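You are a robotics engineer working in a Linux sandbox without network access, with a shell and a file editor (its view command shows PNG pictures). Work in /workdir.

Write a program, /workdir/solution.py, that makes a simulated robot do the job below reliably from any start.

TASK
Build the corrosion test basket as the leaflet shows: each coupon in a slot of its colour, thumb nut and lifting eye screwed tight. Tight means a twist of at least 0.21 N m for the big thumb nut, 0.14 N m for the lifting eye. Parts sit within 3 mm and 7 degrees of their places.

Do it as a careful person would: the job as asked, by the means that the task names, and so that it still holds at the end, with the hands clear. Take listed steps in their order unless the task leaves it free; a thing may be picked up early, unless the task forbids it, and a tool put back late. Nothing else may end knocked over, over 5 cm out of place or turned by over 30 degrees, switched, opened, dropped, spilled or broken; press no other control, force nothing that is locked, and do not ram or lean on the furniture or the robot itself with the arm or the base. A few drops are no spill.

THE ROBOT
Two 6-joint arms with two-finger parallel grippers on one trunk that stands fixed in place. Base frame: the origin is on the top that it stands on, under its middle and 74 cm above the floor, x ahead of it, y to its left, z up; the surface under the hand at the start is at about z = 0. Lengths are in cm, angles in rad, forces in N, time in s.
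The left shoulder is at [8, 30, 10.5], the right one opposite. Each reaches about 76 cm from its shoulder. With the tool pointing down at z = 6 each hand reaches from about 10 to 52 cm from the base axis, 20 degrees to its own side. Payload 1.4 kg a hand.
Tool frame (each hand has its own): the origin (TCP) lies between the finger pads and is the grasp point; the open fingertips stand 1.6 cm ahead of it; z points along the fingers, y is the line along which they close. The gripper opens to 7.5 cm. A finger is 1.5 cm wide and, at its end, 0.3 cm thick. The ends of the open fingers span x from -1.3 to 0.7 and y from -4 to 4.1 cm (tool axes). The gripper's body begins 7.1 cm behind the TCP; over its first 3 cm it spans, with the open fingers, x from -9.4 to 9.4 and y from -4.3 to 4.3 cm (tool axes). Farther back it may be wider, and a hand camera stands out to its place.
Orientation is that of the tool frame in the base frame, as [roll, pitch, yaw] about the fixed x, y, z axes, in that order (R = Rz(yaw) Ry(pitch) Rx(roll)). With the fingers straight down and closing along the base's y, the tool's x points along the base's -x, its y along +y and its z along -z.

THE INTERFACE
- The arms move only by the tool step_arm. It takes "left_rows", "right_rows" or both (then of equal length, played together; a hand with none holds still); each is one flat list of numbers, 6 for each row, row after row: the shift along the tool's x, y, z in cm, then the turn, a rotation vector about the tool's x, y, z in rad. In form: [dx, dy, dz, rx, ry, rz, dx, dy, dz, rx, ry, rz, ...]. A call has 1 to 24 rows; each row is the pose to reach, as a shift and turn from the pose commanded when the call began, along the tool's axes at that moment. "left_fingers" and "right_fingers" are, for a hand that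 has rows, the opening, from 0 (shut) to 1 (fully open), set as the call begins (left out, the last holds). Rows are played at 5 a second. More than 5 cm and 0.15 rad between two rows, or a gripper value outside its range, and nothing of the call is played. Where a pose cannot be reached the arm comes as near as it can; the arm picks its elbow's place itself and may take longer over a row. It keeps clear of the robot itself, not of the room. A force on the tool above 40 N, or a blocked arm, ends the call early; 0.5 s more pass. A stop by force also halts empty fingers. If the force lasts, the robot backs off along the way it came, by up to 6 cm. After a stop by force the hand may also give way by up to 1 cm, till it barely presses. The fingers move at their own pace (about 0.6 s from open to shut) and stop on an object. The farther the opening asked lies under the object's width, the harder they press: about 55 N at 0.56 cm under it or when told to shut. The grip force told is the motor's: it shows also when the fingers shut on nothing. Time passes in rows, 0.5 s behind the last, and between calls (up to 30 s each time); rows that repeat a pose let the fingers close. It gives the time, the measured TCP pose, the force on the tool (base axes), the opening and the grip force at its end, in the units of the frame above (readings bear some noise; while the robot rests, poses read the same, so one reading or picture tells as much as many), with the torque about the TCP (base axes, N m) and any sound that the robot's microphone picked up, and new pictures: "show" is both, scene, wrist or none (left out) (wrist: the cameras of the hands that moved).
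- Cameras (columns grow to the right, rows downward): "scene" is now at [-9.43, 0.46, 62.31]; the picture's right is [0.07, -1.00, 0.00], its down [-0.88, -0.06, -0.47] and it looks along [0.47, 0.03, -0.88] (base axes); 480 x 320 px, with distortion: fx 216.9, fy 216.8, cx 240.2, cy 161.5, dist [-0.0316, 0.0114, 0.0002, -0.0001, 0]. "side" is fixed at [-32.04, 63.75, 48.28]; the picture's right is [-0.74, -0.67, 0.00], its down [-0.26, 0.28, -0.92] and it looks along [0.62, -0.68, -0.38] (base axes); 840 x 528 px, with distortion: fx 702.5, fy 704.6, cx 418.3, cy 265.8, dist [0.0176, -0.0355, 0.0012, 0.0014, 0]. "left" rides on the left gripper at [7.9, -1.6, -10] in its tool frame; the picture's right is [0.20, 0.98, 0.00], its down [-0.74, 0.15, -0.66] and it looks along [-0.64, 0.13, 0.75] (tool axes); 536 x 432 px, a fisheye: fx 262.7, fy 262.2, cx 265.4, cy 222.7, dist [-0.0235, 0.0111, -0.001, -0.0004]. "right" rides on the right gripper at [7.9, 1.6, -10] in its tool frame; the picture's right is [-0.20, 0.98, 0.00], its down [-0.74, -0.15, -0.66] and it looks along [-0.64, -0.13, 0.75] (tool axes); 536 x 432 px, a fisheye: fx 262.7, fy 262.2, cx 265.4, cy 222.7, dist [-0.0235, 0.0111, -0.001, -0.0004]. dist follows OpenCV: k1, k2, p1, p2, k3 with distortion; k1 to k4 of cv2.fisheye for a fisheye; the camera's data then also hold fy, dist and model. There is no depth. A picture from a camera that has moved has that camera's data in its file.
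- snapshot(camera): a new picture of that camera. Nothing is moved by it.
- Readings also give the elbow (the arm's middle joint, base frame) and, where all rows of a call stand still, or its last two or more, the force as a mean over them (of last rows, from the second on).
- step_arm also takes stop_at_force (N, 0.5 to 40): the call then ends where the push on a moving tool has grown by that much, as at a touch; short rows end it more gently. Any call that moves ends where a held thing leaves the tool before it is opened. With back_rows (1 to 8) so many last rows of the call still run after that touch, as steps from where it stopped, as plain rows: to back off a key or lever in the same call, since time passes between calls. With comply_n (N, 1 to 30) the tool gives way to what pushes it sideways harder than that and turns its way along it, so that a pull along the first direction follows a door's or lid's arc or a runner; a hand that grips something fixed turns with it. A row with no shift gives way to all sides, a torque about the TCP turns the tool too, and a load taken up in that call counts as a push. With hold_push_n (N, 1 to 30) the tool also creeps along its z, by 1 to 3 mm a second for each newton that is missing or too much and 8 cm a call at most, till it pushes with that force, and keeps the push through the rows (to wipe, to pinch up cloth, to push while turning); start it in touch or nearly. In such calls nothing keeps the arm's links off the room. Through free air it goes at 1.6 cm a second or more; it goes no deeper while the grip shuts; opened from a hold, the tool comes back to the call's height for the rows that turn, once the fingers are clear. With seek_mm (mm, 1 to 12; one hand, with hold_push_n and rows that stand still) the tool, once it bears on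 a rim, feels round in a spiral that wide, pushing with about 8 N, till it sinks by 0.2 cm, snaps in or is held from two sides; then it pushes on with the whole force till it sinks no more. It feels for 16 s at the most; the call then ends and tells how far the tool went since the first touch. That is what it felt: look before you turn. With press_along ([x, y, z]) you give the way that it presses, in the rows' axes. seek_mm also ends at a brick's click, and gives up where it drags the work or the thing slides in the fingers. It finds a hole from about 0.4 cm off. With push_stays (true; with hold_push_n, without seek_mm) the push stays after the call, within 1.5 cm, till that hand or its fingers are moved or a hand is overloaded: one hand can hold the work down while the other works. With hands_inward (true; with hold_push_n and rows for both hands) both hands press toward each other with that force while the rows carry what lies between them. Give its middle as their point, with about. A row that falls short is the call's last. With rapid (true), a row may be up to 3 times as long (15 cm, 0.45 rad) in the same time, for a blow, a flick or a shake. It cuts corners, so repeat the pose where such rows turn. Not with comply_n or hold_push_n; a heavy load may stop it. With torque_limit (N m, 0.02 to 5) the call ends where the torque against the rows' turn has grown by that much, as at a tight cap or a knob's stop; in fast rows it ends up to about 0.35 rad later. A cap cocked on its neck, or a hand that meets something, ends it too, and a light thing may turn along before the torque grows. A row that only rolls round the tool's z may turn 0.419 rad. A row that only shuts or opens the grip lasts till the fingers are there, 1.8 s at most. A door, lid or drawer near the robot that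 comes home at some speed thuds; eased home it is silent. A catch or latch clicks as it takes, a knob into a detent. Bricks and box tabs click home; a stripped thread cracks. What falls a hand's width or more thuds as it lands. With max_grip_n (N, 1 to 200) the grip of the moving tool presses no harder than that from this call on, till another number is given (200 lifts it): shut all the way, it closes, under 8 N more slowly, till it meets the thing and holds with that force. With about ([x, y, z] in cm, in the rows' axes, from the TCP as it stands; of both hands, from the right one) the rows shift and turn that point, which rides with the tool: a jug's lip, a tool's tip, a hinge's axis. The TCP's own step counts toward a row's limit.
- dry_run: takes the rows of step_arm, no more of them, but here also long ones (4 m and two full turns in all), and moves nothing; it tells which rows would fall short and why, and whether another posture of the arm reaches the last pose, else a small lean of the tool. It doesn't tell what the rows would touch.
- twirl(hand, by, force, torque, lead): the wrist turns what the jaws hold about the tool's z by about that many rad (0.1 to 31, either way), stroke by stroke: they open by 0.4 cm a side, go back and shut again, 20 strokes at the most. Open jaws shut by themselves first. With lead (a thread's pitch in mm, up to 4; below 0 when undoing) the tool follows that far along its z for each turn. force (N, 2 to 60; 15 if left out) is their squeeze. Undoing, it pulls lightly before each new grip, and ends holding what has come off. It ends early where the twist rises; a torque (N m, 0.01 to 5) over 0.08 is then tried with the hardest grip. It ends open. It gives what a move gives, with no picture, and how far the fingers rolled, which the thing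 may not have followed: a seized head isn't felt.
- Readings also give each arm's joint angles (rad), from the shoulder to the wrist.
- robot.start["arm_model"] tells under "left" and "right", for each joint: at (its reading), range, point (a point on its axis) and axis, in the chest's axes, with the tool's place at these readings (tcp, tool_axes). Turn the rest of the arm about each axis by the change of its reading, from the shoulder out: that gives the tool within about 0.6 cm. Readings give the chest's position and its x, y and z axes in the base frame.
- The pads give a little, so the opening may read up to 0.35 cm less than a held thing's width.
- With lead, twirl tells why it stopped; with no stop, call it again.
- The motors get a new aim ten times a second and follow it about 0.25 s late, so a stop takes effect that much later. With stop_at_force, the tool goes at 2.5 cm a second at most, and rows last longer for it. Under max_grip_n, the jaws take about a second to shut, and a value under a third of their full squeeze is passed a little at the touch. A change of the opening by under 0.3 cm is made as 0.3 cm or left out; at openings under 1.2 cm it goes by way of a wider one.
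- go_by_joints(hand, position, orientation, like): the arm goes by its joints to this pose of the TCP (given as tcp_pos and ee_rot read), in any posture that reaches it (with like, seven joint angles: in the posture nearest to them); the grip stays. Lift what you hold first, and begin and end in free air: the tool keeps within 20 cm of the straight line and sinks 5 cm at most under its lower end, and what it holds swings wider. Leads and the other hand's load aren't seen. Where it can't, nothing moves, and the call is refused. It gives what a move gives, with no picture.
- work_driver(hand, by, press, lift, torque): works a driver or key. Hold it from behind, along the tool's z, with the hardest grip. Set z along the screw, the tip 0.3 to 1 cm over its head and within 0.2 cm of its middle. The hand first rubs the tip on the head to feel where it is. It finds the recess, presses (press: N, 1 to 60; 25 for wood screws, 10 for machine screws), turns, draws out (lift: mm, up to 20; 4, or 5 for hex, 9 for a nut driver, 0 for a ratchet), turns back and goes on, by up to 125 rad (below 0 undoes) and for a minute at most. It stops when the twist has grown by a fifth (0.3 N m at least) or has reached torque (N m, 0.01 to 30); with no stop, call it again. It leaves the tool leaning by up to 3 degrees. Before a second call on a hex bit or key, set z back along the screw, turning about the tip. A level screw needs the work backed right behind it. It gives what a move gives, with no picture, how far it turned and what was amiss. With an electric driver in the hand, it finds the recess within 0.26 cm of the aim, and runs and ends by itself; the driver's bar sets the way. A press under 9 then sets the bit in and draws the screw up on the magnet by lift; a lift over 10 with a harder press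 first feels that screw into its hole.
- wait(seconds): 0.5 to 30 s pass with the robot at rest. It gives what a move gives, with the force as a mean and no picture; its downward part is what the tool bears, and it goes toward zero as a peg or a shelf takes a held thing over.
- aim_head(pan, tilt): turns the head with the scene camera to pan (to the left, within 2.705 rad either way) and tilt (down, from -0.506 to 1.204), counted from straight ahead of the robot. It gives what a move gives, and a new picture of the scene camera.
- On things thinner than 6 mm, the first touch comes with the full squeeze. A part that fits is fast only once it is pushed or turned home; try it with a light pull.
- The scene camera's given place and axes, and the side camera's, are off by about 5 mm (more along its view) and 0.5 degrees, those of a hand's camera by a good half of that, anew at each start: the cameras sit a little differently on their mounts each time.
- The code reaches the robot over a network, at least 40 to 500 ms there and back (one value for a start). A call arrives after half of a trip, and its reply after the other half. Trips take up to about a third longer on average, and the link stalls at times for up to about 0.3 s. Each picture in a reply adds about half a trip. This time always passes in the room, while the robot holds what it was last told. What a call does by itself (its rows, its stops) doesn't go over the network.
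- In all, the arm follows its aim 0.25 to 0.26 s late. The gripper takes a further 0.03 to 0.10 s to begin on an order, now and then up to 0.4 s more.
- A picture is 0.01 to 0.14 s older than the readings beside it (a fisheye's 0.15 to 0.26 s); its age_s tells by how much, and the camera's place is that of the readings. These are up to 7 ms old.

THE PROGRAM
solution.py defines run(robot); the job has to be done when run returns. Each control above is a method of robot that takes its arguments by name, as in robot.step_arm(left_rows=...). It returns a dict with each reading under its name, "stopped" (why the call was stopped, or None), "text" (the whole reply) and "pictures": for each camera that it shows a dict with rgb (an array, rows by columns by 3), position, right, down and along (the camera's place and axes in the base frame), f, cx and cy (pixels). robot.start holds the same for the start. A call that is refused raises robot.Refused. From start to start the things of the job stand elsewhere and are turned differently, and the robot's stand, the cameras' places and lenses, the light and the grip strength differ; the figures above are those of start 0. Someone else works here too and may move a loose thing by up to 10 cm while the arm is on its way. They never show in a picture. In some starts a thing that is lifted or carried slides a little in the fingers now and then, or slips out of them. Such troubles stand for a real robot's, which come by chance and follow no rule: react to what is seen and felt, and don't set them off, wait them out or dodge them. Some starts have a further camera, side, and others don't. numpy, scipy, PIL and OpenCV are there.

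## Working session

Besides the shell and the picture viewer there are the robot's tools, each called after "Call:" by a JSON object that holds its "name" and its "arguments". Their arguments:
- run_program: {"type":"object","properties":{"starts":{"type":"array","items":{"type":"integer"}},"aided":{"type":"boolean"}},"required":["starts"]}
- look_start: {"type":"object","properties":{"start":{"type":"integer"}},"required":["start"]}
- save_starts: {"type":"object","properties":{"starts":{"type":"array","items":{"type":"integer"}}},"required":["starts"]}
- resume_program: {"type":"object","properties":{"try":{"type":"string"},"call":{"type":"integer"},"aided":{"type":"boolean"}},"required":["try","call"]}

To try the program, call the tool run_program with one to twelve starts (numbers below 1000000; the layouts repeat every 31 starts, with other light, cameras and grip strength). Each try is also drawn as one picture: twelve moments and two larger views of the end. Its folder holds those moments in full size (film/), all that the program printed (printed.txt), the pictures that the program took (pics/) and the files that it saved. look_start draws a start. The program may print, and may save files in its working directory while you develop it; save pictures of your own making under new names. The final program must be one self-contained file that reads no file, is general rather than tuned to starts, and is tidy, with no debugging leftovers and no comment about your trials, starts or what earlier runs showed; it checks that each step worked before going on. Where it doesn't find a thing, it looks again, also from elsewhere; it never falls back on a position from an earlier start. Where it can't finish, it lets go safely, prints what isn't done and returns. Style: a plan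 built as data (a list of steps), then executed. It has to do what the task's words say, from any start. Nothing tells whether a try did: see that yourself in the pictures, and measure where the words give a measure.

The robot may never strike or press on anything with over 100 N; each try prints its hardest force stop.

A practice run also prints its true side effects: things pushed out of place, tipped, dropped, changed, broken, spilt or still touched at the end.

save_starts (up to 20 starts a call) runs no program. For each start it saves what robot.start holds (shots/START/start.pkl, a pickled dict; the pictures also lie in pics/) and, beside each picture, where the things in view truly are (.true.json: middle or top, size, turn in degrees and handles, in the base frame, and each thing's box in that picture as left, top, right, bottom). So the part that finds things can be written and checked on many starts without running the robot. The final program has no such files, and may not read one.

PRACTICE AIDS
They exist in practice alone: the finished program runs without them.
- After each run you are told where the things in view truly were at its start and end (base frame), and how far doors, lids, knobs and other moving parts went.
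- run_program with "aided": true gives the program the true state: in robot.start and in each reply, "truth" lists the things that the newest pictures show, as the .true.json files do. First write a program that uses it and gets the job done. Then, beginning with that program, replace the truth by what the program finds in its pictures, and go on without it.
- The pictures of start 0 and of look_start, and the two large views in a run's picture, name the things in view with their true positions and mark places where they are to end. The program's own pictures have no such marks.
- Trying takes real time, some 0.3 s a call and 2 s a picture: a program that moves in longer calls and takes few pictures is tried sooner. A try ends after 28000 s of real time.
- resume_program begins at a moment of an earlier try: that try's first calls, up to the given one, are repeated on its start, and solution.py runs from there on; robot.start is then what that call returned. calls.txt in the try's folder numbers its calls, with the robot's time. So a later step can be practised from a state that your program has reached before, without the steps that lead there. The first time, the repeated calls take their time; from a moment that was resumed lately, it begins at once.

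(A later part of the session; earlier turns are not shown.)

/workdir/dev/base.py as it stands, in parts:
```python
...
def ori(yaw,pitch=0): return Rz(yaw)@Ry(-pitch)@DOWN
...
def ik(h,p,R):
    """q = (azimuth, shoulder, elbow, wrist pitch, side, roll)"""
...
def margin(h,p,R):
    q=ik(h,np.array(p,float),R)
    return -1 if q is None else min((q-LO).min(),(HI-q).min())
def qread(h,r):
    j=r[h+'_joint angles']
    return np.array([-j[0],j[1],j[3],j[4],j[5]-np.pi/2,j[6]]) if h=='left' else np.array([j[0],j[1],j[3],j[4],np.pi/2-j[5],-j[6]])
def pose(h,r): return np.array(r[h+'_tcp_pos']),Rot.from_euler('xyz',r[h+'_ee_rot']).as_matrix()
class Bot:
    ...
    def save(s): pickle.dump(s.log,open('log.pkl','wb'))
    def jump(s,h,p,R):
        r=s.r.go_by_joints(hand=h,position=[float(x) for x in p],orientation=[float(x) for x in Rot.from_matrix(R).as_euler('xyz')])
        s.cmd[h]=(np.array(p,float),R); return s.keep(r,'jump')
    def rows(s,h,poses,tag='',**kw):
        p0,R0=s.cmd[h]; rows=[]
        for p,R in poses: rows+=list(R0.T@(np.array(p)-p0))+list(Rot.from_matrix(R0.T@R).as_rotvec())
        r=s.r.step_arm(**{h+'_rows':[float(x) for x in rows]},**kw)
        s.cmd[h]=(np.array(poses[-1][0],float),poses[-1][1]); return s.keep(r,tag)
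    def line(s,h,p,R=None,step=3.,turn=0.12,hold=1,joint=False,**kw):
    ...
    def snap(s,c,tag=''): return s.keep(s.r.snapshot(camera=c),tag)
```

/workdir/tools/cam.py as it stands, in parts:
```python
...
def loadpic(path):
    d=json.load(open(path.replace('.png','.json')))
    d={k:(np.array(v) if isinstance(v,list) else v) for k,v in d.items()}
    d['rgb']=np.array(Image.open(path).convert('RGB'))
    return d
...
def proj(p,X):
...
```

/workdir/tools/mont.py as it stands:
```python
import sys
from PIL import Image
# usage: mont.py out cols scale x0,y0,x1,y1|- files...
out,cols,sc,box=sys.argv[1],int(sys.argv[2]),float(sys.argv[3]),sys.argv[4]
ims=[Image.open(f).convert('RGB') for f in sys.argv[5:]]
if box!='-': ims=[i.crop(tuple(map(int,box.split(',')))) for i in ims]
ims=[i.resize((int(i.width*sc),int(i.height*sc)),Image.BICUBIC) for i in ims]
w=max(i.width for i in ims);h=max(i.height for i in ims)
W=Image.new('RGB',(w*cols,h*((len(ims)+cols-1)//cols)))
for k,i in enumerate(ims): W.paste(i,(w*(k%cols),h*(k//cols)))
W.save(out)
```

View /workdir/scratch/m.png

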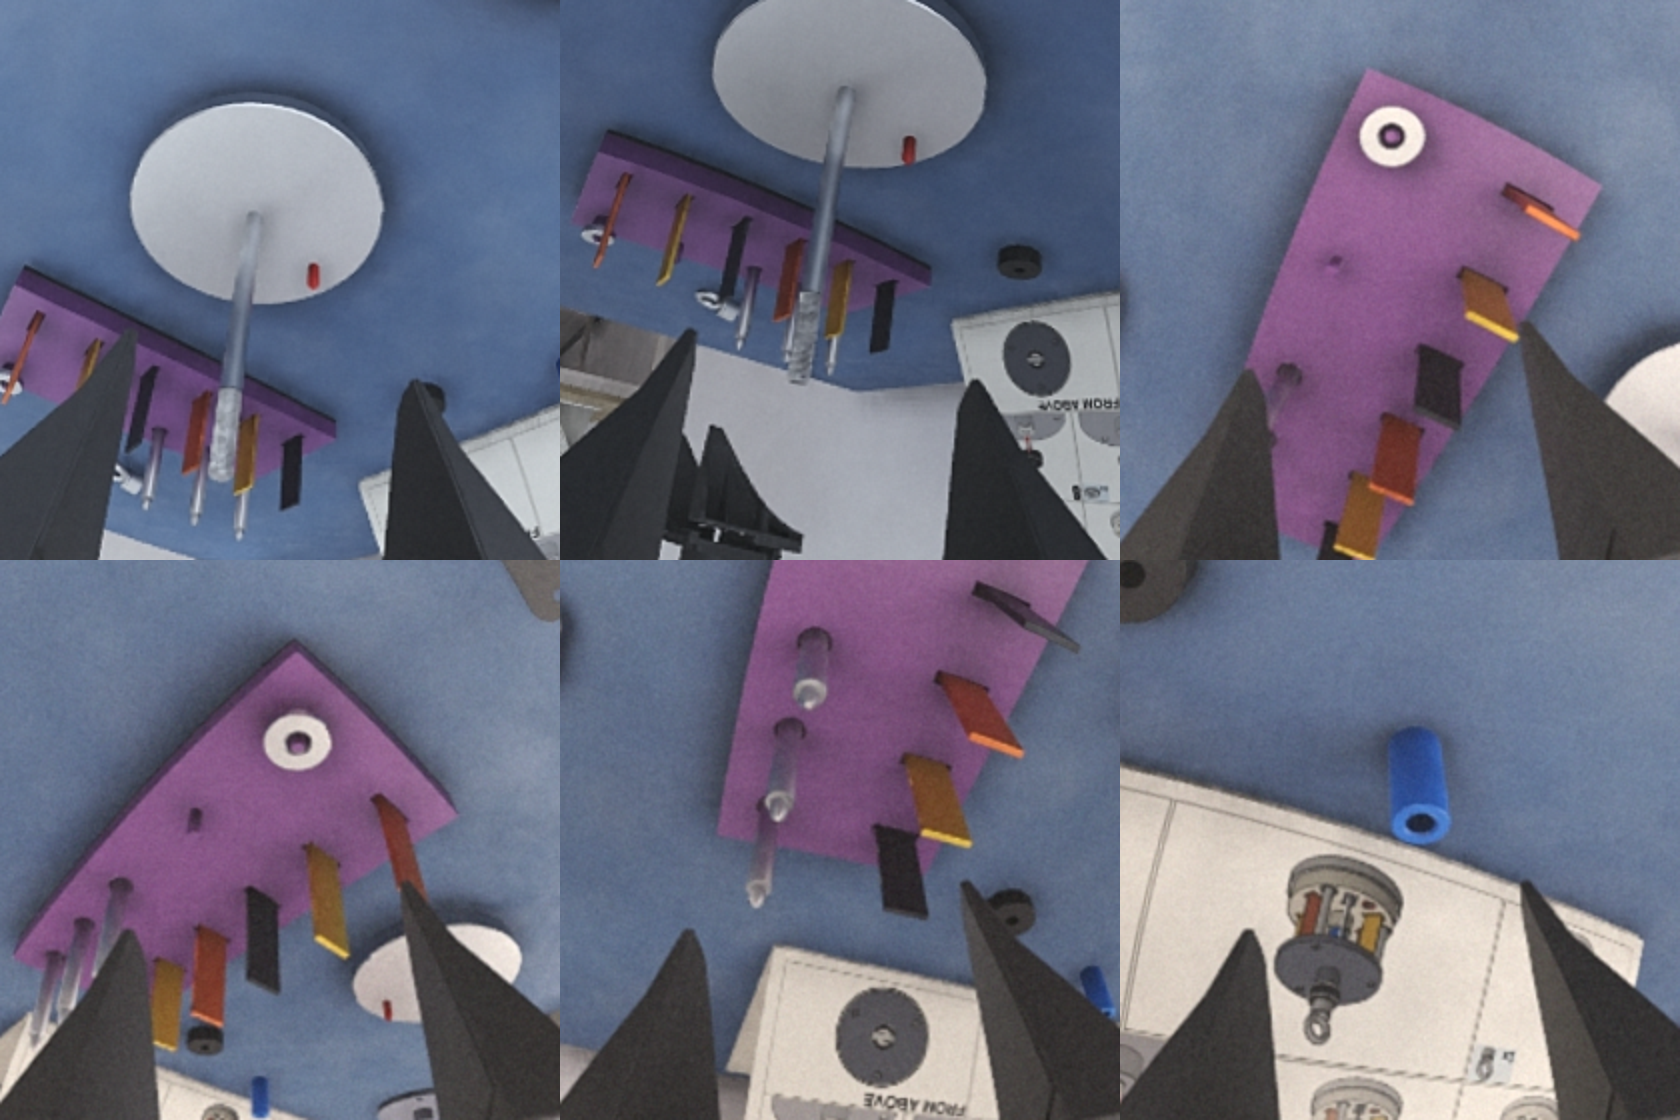

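View /workdir/scratch/a.png

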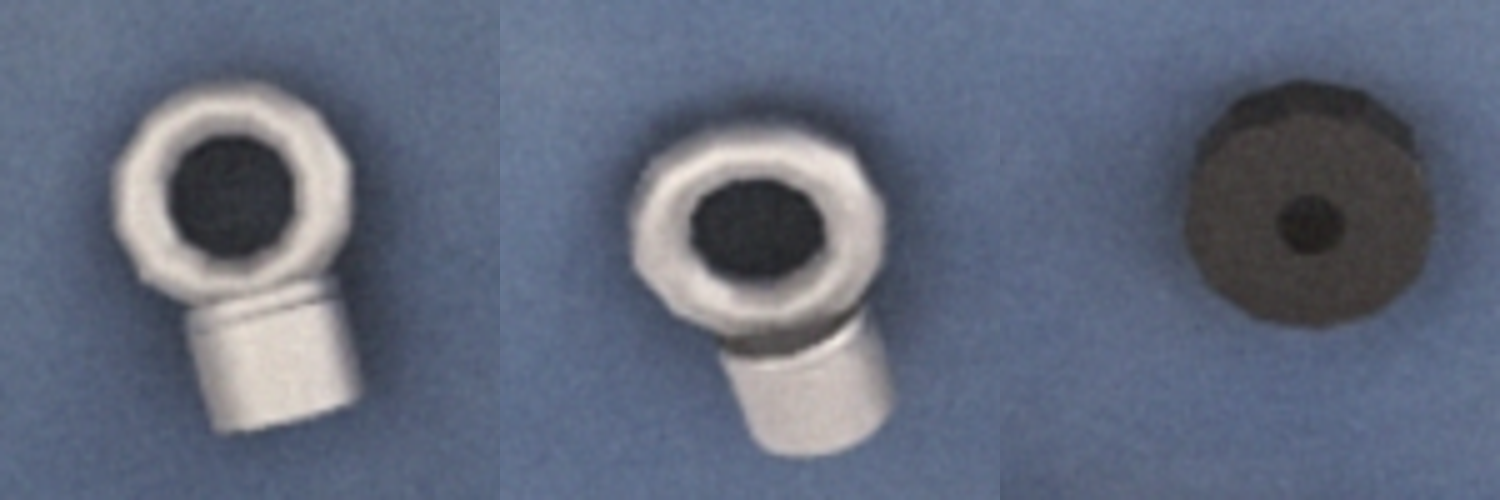

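```bash
cd /workdir; cat > dev/e2.py <<'E'
def run(robot):
    b=Bot(robot)
    D=np.radians
    for h,y in (('left',30),('right',-30)): b.jump(h,[34,y,16],ori(0,D(10)))
    h='left'
    p0=np.array([22,18,10.]); R0=ori(D(-40),0)
    b.line(h,p0,R0,joint=True,hold=2)
    b.snap(h,'base')
    for ax in range(3):
        e=np.eye(3)[ax]
        for k in list(range(1,9))+list(range(7,-9,-1))+list(range(-7,1)):
            b.rows(h,[(p0+e*0.1*k,R0)],tag=f'ax{ax} {k}',**({'show':'wrist'} if k%4==0 else {}))
    # fingers at several openings over the light leaflet
    n=np.array([-0.73,0,0.68]); up=np.array([0.68,0,0.73])
    b.line(h,[32,20,14],ori(0,0.2),joint=True)
    for o in (1,0.7,0.45,0.2,0.0):
        b.rows(h,[b.cmd[h]]*4,left_fingers=o,tag=f'open {o}',show='wrist')
    # right hand looks at left hand
    b.line(h,[30,8,20],ori(0,D(20)),joint=True,left_fingers=0.3)
    b.line('right',[24,-9,20],ori(D(80),D(65)),joint=True,hold=2,show='wrist')
    b.line(h,[32,14,20],ori(D(-60),D(25)),joint=True); b.snap('right')
    b.line(h,[34,10,22],ori(D(60),D(25)),joint=True); b.snap('right')
    b.save()
E
cat dev/base.py dev/e2.py > solution.py; python3 - <<'E'
import sys; sys.path.insert(0,'dev')
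from base import *
D=np.radians
print(margin('left',[30,8,20],ori(0,D(20))),margin('right',[24,-9,20],ori(D(80),D(65))),margin('left',[32,14,20],ori(D(-60),D(25))),margin('left',[34,10,22],ori(D(60),D(25))))
E
sed -i 's/\[34,10,22\],ori(D(60),D(25))/[32,18,19],ori(D(30),D(25))/' dev/e2.py;  cat dev/base.py dev/e2.py > solution.py
```

```text
0.15236002644822166 0.6901287732224466 0.30601145584093503 -0.3713778454743406
```

Call:
{"name": "run_program", "arguments": {"starts": [3]}}

```text
start 3: the program ran to its end; ended at 120 s after 112 calls; force stops 0; side effects: none; picture: runs/006_start3/film.png
truly, at the start (base frame, cm): basket foot middle [25.1, -2.0, 7.4], turned 87.0 degrees; slotted carrier middle [20.8, 18.8, 1.8], turned -108.0 degrees; keeper disc middle [40.1, 25.0, 1.2], turned 38.0 degrees; copper coupon middle [19.9, -16.9, 3.9], turned -86.0 degrees; brass coupon middle [36.7, -15.8, 3.9], turned -86.0 degrees; steel coupon middle [28.3, -16.3, 3.9], turned -86.0 degrees; copper coupon middle [32.5, -16.0, 3.9], turned -86.0 degrees; brass coupon middle [24.1, -16.6, 3.9], turned -86.0 degrees; steel coupon middle [40.8, -15.5, 3.9], turned -86.0 degrees; guard rod middle [32.9, -22.2, 4.5], turned -86.0 degrees; guard rod middle [37.1, -22.0, 4.5], turned -86.0 degrees; guard rod middle [41.2, -21.7, 4.5], turned -86.0 degrees; spacer sleeve middle [48.1, 4.7, 2.0], turned -55.0 degrees; thick washer middle [20.3, -23.1, 3.1], turned -86.0 degrees; big thumb nut middle [44.6, -5.8, 0.7], turned -91.0 degrees; lifting eye middle [35.5, -34.6, 0.8], turned -84.0 degrees
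truly, at the end (base frame, cm): basket foot middle [25.1, -2.0, 7.4], turned 87.0 degrees; slotted carrier middle [20.8, 18.8, 1.8], turned -108.0 degrees; keeper disc middle [40.1, 25.0, 1.2], turned 38.0 degrees; copper coupon middle [19.9, -16.9, 3.9], turned -86.0 degrees; brass coupon middle [36.7, -15.8, 3.9], turned -86.0 degrees; steel coupon middle [28.3, -16.3, 3.9], turned -86.0 degrees; copper coupon middle [32.5, -16.0, 3.9], turned -86.0 degrees; brass coupon middle [24.1, -16.6, 3.9], turned -86.0 degrees; steel coupon middle [40.8, -15.5, 3.9], turned -86.0 degrees; guard rod middle [32.9, -22.2, 4.5], turned -86.0 degrees; guard rod middle [37.1, -22.0, 4.5], turned -86.0 degrees; guard rod middle [41.2, -21.7, 4.5], turned -86.0 degrees; spacer sleeve middle [48.1, 4.7, 2.0], turned -55.0 degrees; thick washer middle [20.3, -23.1, 3.1], turned -86.0 degrees; big thumb nut middle [44.6, -5.8, 0.7], turned -91.0 degrees; lifting eye middle [35.5, -34.6, 0.8], turned -84.0 degrees
```

```bash
cd /workdir; python3 - <<'E'
import sys; sys.path.insert(0,'dev')
from base import *
L=pickle.load(open('runs/006_start3/log.pkl','rb'))
h='left'
for i,l in enumerate(L):
    r=l['r']
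    if 'left_tcp_pos' not in r: print(i,l['tag'],list(r)); continue
    if l['tag'].startswith('ax') and int(l['tag'].split()[1])%2: continue
    p,R=pose(h,r); pc,Rc=l['cmd'][h]
    print(i,f"{l['tag']:7s}",p,'e',p-pc,'dq',np.round((qread(h,r)-ik(h,pc,Rc))*1000).astype(int),'F',r['left_ft_force'],r['left_finger_gap'])
print(L[4]['r']['text'])
E
ls runs/006_start3/pics | grep png | tr '\n' ' '
```

```text
0 jump    [33.94 29.79 16.02] e [-0.06 -0.21  0.02] dq [ -3   7 -11  13  -5   3] F [2.1, 0.2, 1.7] 7.49
1 jump    [33.92 29.77 15.97] e [-0.08 -0.23 -0.03] dq [-3  7 -7 11 -5  3] F [1.4, -0.5, 0.8] 7.49
2         [22.02 18.07 10.04] e [0.02 0.07 0.04] dq [ 11   9  -9  10 -11   1] F [1.5, -0.4, 0.1] 7.49
3 base ['stopped', 'text', 'taken', 'pictures']
5 ax0 2   [22.02 18.04 10.02] e [-0.18  0.04  0.02] dq [  4   3  -2   9 -11   6] F [0.2, -0.7, 1.3] 7.49
7 ax0 4   [22.04 18.05 10.02] e [-0.36  0.05  0.02] dq [  2  -4   4   9 -11  10] F [0.6, -0.8, -0.3] 7.49
9 ax0 6   [22.18 18.03  9.99] e [-0.42  0.03 -0.01] dq [ -2  -8   7   7 -11  12] F [-1.4, 1.2, 0.2] 7.49
11 ax0 8   [22.26 18.06  9.91] e [-0.54  0.06 -0.09] dq [ -3 -10  13   3  -9  12] F [-1.2, 0.9, -0.9] 7.49
13 ax0 6   [22.24 18.02  9.92] e [-0.36  0.02 -0.08] dq [ 0 -4  7  3 -9  7] F [-0.4, -0.2, 0.6] 7.49
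15 ax0 4   [22.22 18.    9.93] e [-0.18  0.   -0.07] dq [ 3  2  2  2 -9  3] F [0.2, 0.2, -0.4] 7.49
17 ax0 2   [22.13 17.98  9.98] e [-0.07 -0.02 -0.02] dq [ 4  5 -2  4 -9 -1] F [-0.3, 0.6, 0.2] 7.49
19 ax0 0   [22.   17.94  9.95] e [ 0.   -0.06 -0.05] dq [ 4  8 -3  1 -9 -2] F [0.9, 0.3, -0.3] 7.49
21 ax0 -2  [21.9  17.92 10.01] e [ 0.1  -0.08  0.01] dq [ 7 10 -8  2 -9 -4] F [1.1, -0.4, 0.4] 7.49
23 ax0 -4  [21.6  17.94 10.  ] e [ 0.   -0.06  0.  ] dq [ 2  8 -6  4 -7 -2] F [0.0, 1.0, 0.2] 7.49
25 ax0 -6  [21.59 17.93  9.98] e [ 0.19 -0.07 -0.02] dq [ 8 14 -9  1 -7 -7] F [1.0, -0.3, 0.8] 7.49
27 ax0 -8  [21.38 17.87 10.06] e [ 0.18 -0.13  0.06] dq [  6   9 -10   2  -7  -7] F [0.5, -0.9, 0.3] 7.49
29 ax0 -6  [21.4  17.96 10.03] e [ 0.   -0.04  0.03] dq [ 4  1 -2  1 -7 -3] F [-0.5, -0.1, 0.0] 7.49
31 ax0 -4  [21.41 17.96 10.02] e [-0.19 -0.04  0.02] dq [-2 -5  3  2 -7  2] F [0.8, -0.6, -0.1] 7.49
33 ax0 -2  [21.45 18.03 10.02] e [-0.35  0.03  0.02] dq [-3 -9  8  2 -7  5] F [-0.7, 0.8, -0.7] 7.49
35 ax0 0   [21.61 18.02  9.98] e [-0.39  0.02 -0.02] dq [-5 -8  9  3 -7  7] F [-1.0, 0.4, -0.3] 7.49
37 ax1 2   [21.71 18.13  9.97] e [-0.29 -0.07 -0.03] dq [-4 -4  5  2 -7  6] F [-0.4, -0.2, -1.5] 7.49
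39 ax1 4   [21.84 18.31  9.98] e [-0.16 -0.09 -0.02] dq [-2  1  0  2 -7  4] F [0.0, -0.3, -0.9] 7.49
41 ax1 6   [21.88 18.38  9.98] e [-0.12 -0.22 -0.02] dq [-5  4 -2  1 -7  7] F [-0.2, -1.2, 0.0] 7.49
43 ax1 8   [21.98 18.54  9.99] e [-0.02 -0.26 -0.01] dq [-5  8 -6  1 -7  6] F [0.4, -0.7, 0.3] 7.49
45 ax1 6   [21.97 18.52  9.98] e [-0.03 -0.08 -0.02] dq [ 2  4 -2  1 -7  0] F [-0.1, -1.1, 0.6] 7.49
47 ax1 4   [21.92 18.43  9.96] e [-0.08  0.03 -0.04] dq [ 3  1  2  2 -7 -5] F [-0.1, 0.5, 0.1] 7.49
49 ax1 2   [21.88 18.33  9.96] e [-0.12  0.13 -0.04] dq [ 6 -4  7  2 -7 -8] F [0.5, 0.4, 0.7] 7.49
51 ax1 0   [21.76 18.12  9.95] e [-0.24  0.12 -0.05] dq [ 2 -6  9  1 -7 -6] F [-0.2, 1.2, 0.6] 7.49
53 ax1 -2  [21.69 18.04  9.97] e [-0.31  0.24 -0.03] dq [  4 -11  13   3  -7  -7] F [-1.0, 1.4, -1.4] 7.49
55 ax1 -4  [21.72 17.91  9.96] e [-0.28  0.31 -0.04] dq [  6 -11  12   2  -7  -8] F [-0.7, 1.4, -0.1] 7.49
57 ax1 -6  [21.69 17.67  9.94] e [-0.31  0.27 -0.06] dq [  5 -10  13   2  -7  -7] F [-1.3, 1.5, -0.1] 7.49
59 ax1 -8  [21.64 17.47  9.93] e [-0.36  0.27 -0.07] dq [ 4 -8 14  5 -7 -7] F [-0.9, 1.5, -1.1] 7.49
61 ax1 -6  [21.71 17.54  9.95] e [-0.29  0.14 -0.05] dq [ 3 -5  8  4 -7  0] F [0.0, 0.6, -1.0] 7.49
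63 ax1 -4  [21.73 17.6   9.96] e [-0.27  0.   -0.04] dq [-2 -1  3  4 -7  4] F [0.7, -1.1, 0.2] 7.49
65 ax1 -2  [21.81 17.63  9.96] e [-0.19 -0.17 -0.04] dq [-7  4 -1  3 -7  7] F [0.0, -0.1, 1.0] 7.49
67 ax1 0   [21.89 17.79  9.96] e [-0.11 -0.21 -0.04] dq [-5  8 -5  3 -7  8] F [0.1, -1.3, 1.3] 7.49
69 ax2 2   [21.88 17.8   9.97] e [-0.12 -0.2  -0.23] dq [-5  9  2 -5 -5  8] F [0.4, -0.3, -0.1] 7.49
71 ax2 4   [21.86 17.83  9.99] e [-0.14 -0.17 -0.41] dq [-5  9  9 -9 -5  7] F [-0.1, -0.9, -1.2] 7.49
73 ax2 6   [21.86 17.9  10.08] e [-0.14 -0.1  -0.52] dq [ -3  10  15 -14  -5   5] F [-0.4, -0.6, -0.3] 7.49
75 ax2 8   [21.86 17.9  10.24] e [-0.14 -0.1  -0.56] dq [ -3  11  15 -15  -5   5] F [0.2, -0.6, -1.3] 7.49
77 ax2 6   [21.88 17.87 10.23] e [-0.12 -0.13 -0.37] dq [-3 10  8 -9 -5  5] F [0.5, -0.7, -1.4] 7.49
79 ax2 4   [21.9  17.83 10.22] e [-0.1  -0.17 -0.18] dq [-3  9  0 -2 -5  5] F [0.1, -1.1, 0.3] 7.49
81 ax2 2   [21.92 17.83 10.21] e [-0.08 -0.17  0.01] dq [-3  9 -7  6 -5  5] F [0.1, -0.1, -0.1] 7.49
83 ax2 0   [21.87 17.89 10.11] e [-0.13 -0.11  0.11] dq [-3  6 -9 10 -5  3] F [0.4, -1.3, 0.1] 7.49
85 ax2 -2  [21.79 17.93  9.85] e [-0.21 -0.07  0.05] dq [-3  5 -3 11 -5  5] F [1.4, -1.1, 0.3] 7.49
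87 ax2 -4  [21.87 17.89  9.73] e [-0.13 -0.11  0.13] dq [-3  4 -8 10 -5  5] F [1.0, -1.2, -0.1] 7.49
89 ax2 -6  [21.87 17.91  9.59] e [-0.13 -0.09  0.19] dq [ -3   3 -10  12  -5   5] F [-0.1, -0.4, 0.6] 7.49
91 ax2 -8  [21.85 17.95  9.42] e [-0.15 -0.05  0.22] dq [ -1   2 -10  14  -5   3] F [1.2, -1.3, 0.4] 7.49
93 ax2 -6  [21.84 17.97  9.42] e [-0.16 -0.03  0.02] dq [-1  3 -3  6 -5  3] F [0.6, -0.3, 0.4] 7.49
95 ax2 -4  [21.8  17.96  9.44] e [-0.2  -0.04 -0.16] dq [-3  4  4  0 -5  3] F [-0.5, 0.7, 0.1] 7.49
97 ax2 -2  [21.86 18.01  9.51] e [-0.14  0.01 -0.29] dq [ 0  5 11 -4 -5  1] F [-1.0, -0.8, -0.4] 7.49
99 ax2 0   [21.87 17.98  9.55] e [-0.13 -0.02 -0.45] dq [  0   6  14 -12  -5   1] F [-0.3, 0.4, -1.2] 7.49
100         [31.66 19.96 13.93] e [-0.34 -0.04 -0.07] dq [-3 -7 10  0 -6 -8] F [-1.2, 0.8, -0.9] 7.49
101 open 1  [31.67 19.96 13.94] e [-0.33 -0.04 -0.06] dq [-3 -7 10  0 -6 -8] F [-1.8, 0.6, -1.6] 7.49
102 open 0.7 [31.68 19.96 13.96] e [-0.32 -0.04 -0.04] dq [-3 -7 10  0 -6 -8] F [-0.5, 0.8, -0.1] 5.28
103 open 0.45 [31.71 20.   13.94] e [-0.29 -0.   -0.06] dq [-1 -7 10  0 -8 -8] F [-1.8, 1.1, -1.4] 3.39
104 open 0.2 [31.74 20.01 13.94] e [-0.26  0.01 -0.06] dq [-1 -7 10  0 -6 -8] F [0.1, -0.1, 0.0] 1.5
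105 open 0.0 [31.74 20.01 13.94] e [-0.26  0.01 -0.06] dq [ 1 -7 10  0 -6 -8] F [-0.1, -0.3, -1.0] 0.0
106         [30.05  7.99 19.88] e [ 0.05 -0.01 -0.12] dq [  4  -5  11 -12 -10  -7] F [-2.1, 1.6, -1.2] 2.2
107         [30.05  7.96 19.91] e [ 0.05 -0.04 -0.09] dq [  4  -5   9 -12 -10  -6] F [-0.9, 1.1, -1.3] 2.2
108         [32.01 13.96 19.79] e [ 0.01 -0.04 -0.21] dq [-4 14 -8  9 11  9] F [1.2, -0.8, 1.1] 2.2
109  ['stopped', 'text', 'taken', 'pictures']
110         [32.36 17.7  19.06] e [ 0.36 -0.3   0.06] dq [  5   7  -9 -11 -14  -7] F [0.6, 1.1, 1.1] 2.2
111  ['stopped', 'text', 'taken', 'pictures']
time_s: 6.3
left_tcp_pos: [22.03, 18.06, 10.03]
left_ee_rot: [-3.131, -0.011, 2.456]
left_ft_force: [0.7, -0.2, 0.6]
left_wrist_torque: [0.04, 0.04, 0.02]
left_finger_gap: 7.49
left_grasp_force: 0.1
left_joint angles: [0.642, -0.093, 0.0, 2.014, 1.23, 1.56, -0.044]
left_elbow: [5.71, 30.31, 36.78]
right_tcp_pos: [33.98, -29.73, 16.22]
right_ee_rot: [3.133, 0.171, 3.138]
right_ft_force: [0.7, -0.2, 0.4]
right_wrist_torque: [-0.03, 0.01, -0.02]
right_finger_gap: 7.49
right_grasp_force: 0.0
right_joint angles: [0.003, 0.049, 0.0, 1.613, 1.309, 1.564, 0.007]
right_elbow: [9.3, -30.01, 36.91]
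left joints allow a turn about the tool's z of: [2.094, -2.269]
chest position: [-0.0, 0.01, 10.5]
chest axes: [[1.0, 0.0, 0.0], [0.0, 1.0, 0.0], [0.0, 0.0, 1.0]]
head pan, tilt: [-0.044, 1.002]
000_left.png 000_right.png 000_scene.png 000_side.png 005_left.png 009_left.png 014_left.png 018_left.png 023_left.png 028_left.png 032_left.png 037_left.png 042_left.png 046_left.png 051_left.png 056_left.png 060_left.png 065_left.png 070_left.png 074_left.png 079_left.png 084_left.png 088_left.png 093_left.png 098_left.png 102_left.png 107_left.png 112_left.png 116_left.png 119_left.png 120_left.png 122_left.png 123_left.png 124_left.png 127_right.png 130_right.png 133_right.png 
```

```bash
cd /workdir; P=runs/006_start3/pics; python3 tools/mont.py scratch/m.png 3 1.0 - $P/120_left.png $P/122_left.png $P/124_left.png $P/127_right.png $P/130_right.png $P/133_right.png; ls -la --time-style=full-iso runs/006_start3 solution.py
```

```text
-rw-r--r-- 1 agent agent 4376 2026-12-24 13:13:43.905387563 +0000 solution.py

runs/006_start3:
total 24120
drwxr-xr-x 4 agent agent     4096 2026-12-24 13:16:59.807404040 +0000 .
drwxr-xr-x 6 agent agent     4096 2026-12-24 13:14:15.507397110 +0000 ..
-rw-r--r-- 1 agent agent     2139 1970-01-01 00:00:00.000000000 +0000 calls.txt
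drwxr-xr-x 2 agent agent     4096 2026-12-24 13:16:59.795404039 +0000 film
-rw-r--r-- 1 agent agent  1480824 1970-01-01 00:00:00.000000000 +0000 film.png
-rw-r--r-- 1 agent agent 23183522 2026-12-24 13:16:49.467403604 +0000 log.pkl
drwxr-xr-x 2 agent agent     4096 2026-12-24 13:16:49.429883320 +0000 pics
-rw-r--r-- 1 agent agent        0 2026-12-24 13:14:15.799397122 +0000 printed.txt
-rw-r--r-- 1 agent agent     4376 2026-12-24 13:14:15.513763801 +0000 solution.py
```

View /workdir/scratch/m.png

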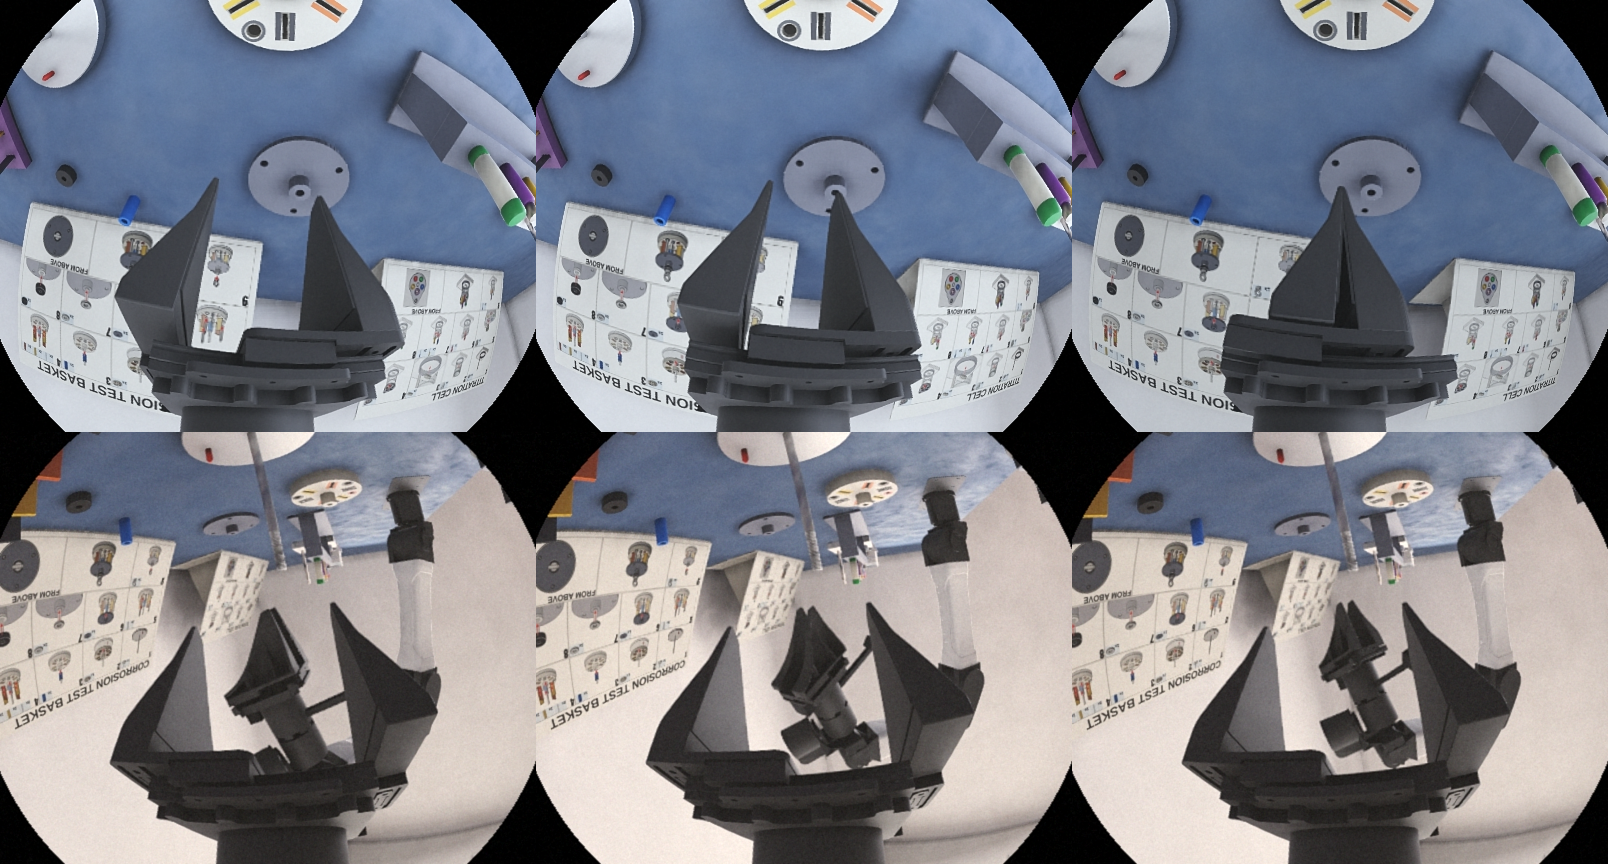

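```bash
cd /workdir; cat > tools/rect.py <<'E'
import sys; sys.path.insert(0,'/workdir/tools')
from cam import *
def rect(p,c,yaw,z,half,sc):
    g=(np.arange(int(2*half*sc))+.5)/sc-half
    X,Y=np.meshgrid(g,-g); cs,sn=np.cos(yaw),np.sin(yaw)
    P=np.stack([c[0]+cs*X-sn*Y,c[1]+sn*X+cs*Y,np.full_like(X,z)],-1).reshape(-1,3)
    uv=proj(p,P).reshape(X.shape+(2,)).astype(np.float32)
    return cv2.remap(p['rgb'],uv[...,0],uv[...,1],cv2.INTER_CUBIC)
E
python3 - <<'E'
import sys; sys.path.insert(0,'tools')
from rect import *
ims=[]
for f in ('008_left','011_left'):
    p=loadpic(f'runs/005_start3/pics/{f}.png')
    im=rect(p,(20.8,18.8),np.radians(-108),1.6,8,50).copy()
    for k in range(0,800,50):
        im[k,::6]=0; im[::6,k]=0
    ims.append(im)
Image.fromarray(np.hstack(ims)).save('scratch/a.png')
E
```

```text
(no output)
```

View /workdir/scratch/a.png

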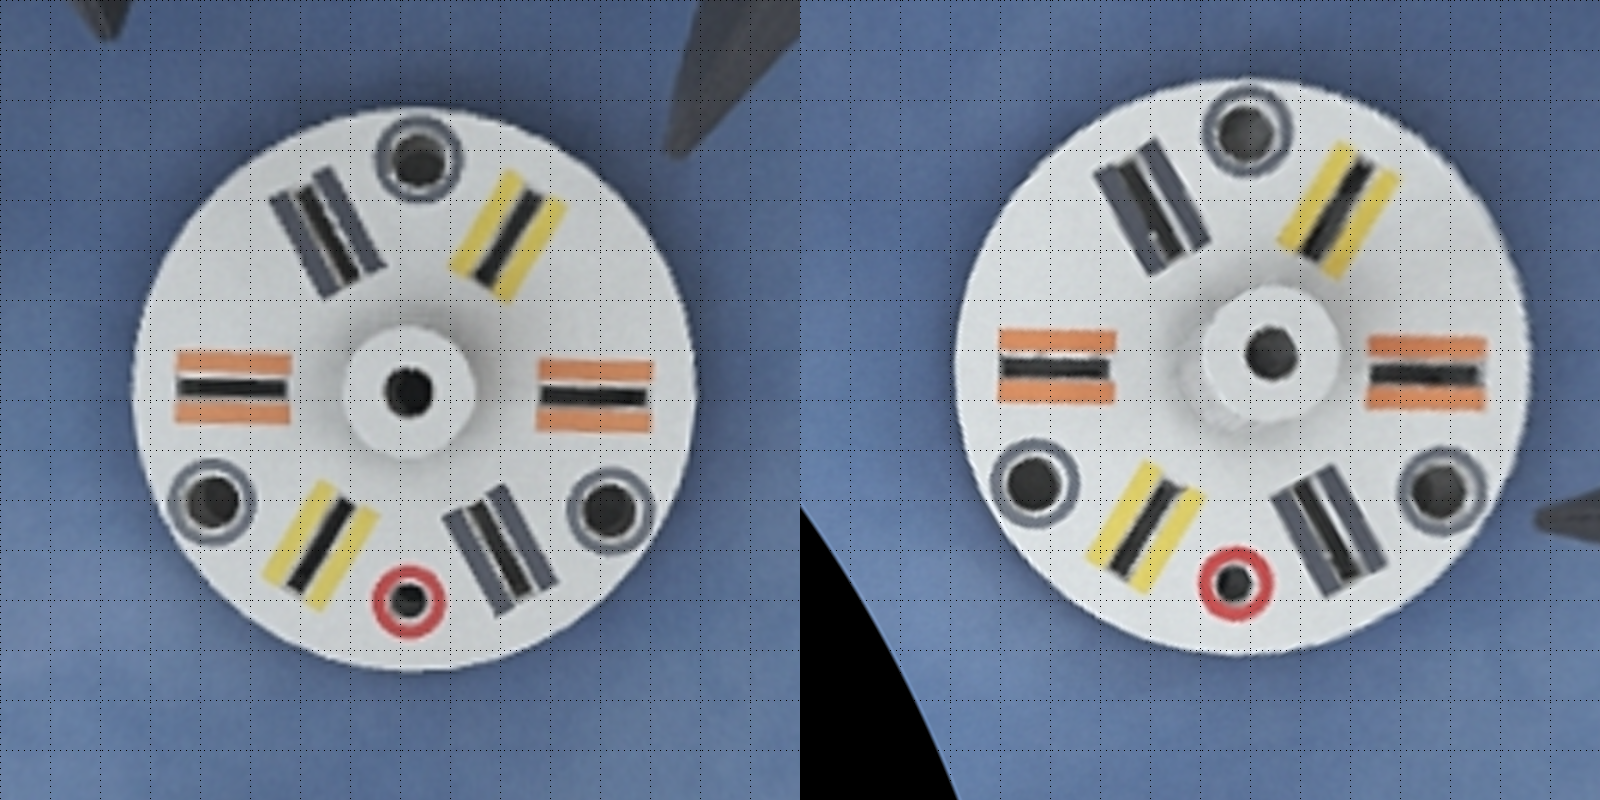

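```bash
cd /workdir; python3 - <<'E'
import sys; sys.path.insert(0,'dev'); sys.path.insert(0,'tools')
from base import *
from cam import *
ims=[]
for s in (0,1,2,3,4,5,6,7,9,10):
    st=pickle.load(open(f'shots/{s}/start.pkl','rb'))
    for h in ('left','right'):
        p,R=pose(h,st); c=st['pictures'][h]
        if s<6: print(s,h[0],R.T@(c['position']-p),R.T@c['along'],c['rgb'].shape[:2],c['f'],c['fy'],c['cx'],c['cy'],c['dist'])
    c=st['pictures']['scene']; print('   scene',c['position'],c['f'],c['rgb'].shape,st['head pan, tilt'])
    ims.append(st['pictures']['right']['rgb'][140:300,150:420])
W=np.vstack([np.hstack(ims[:5]),np.hstack(ims[5:])])
Image.fromarray(W).resize((W.shape[1]*5//4,W.shape[0]*5//4),Image.BICUBIC).save('scratch/a.png')
E
P=runs/006_start3/pics; python3 tools/mont.py scratch/m.png 2 3.0 140,160,420,340 $P/005_left.png $P/120_left.png $P/123_left.png $P/124_left.png
```

```text
0 l [  7.886  -1.599 -10.078] [-0.643  0.13   0.755] (432, 536) 262.7 262.2 265.4 222.7 [-0.024  0.011 -0.001 -0.   ]
0 r [  7.989   1.649 -10.04 ] [-0.642 -0.136  0.754] (432, 536) 262.7 262.2 265.4 222.7 [-0.024  0.011 -0.001 -0.   ]
   scene [-9.43  0.46 62.31] 216.9 (320, 480, 3) [0.07, 1.084]
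1 l [  7.866  -1.644 -10.031] [-0.644  0.136  0.753] (432, 536) 262.7 262.2 265.4 222.7 [-0.024  0.011 -0.001 -0.   ]
1 r [  7.864   1.739 -10.031] [-0.644 -0.131  0.754] (432, 536) 262.7 262.2 265.4 222.7 [-0.024  0.011 -0.001 -0.   ]
   scene [-9.26  1.4  62.59] 197.9 (320, 480, 3) [0.204, 1.042]
2 l [  7.884  -1.634 -10.061] [-0.643  0.133  0.755] (432, 536) 262.7 262.2 265.4 222.7 [-0.024  0.011 -0.001 -0.   ]
2 r [  7.962   1.659 -10.04 ] [-0.644 -0.133  0.753] (432, 536) 262.7 262.2 265.4 222.7 [-0.024  0.011 -0.001 -0.   ]
   scene [-9.85  3.38 62.72] 205.8 (320, 480, 3) [0.501, 1.021]
3 l [  7.863  -1.614 -10.045] [-0.645  0.133  0.753] (432, 536) 262.7 262.2 265.4 222.7 [-0.024  0.011 -0.001 -0.   ]
3 r [  7.956   1.638 -10.035] [-0.644 -0.133  0.753] (432, 536) 262.7 262.2 265.4 222.7 [-0.024  0.011 -0.001 -0.   ]
   scene [-8.86 -0.31 62.86] 250.2 (320, 480, 3) [-0.044, 1.002]
4 l [  7.888  -1.63  -10.047] [-0.642  0.131  0.755] (432, 536) 262.7 262.2 265.4 222.7 [-0.024  0.011 -0.001 -0.   ]
4 r [  7.756   1.629 -10.049] [-0.642 -0.135  0.755] (432, 536) 262.7 262.2 265.4 222.7 [-0.024  0.011 -0.001 -0.   ]
   scene [-8.58  0.76 63.22] 194.3 (320, 480, 3) [0.103, 0.953]
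5 l [  7.876  -1.638 -10.013] [-0.643  0.133  0.755] (432, 536) 262.7 262.2 265.4 222.7 [-0.024  0.011 -0.001 -0.   ]
5 r [  7.776   1.669 -10.042] [-0.643 -0.133  0.754] (432, 536) 262.7 262.2 265.4 222.7 [-0.024  0.011 -0.001 -0.   ]
   scene [-9.86  1.36 62.04] 204.6 (320, 480, 3) [0.218, 1.126]
   scene [-8.69  2.51 63.56] 186.2 (320, 480, 3) [0.332, 0.908]
   scene [-9.04 -0.73 62.71] 194.6 (320, 480, 3) [-0.103, 1.025]
   scene [-9.43  0.8  62.34] 229.2 (320, 480, 3) [0.12, 1.079]
   scene [-9.24  2.38 62.88] 248.0 (320, 480, 3) [0.339, 0.998]
```

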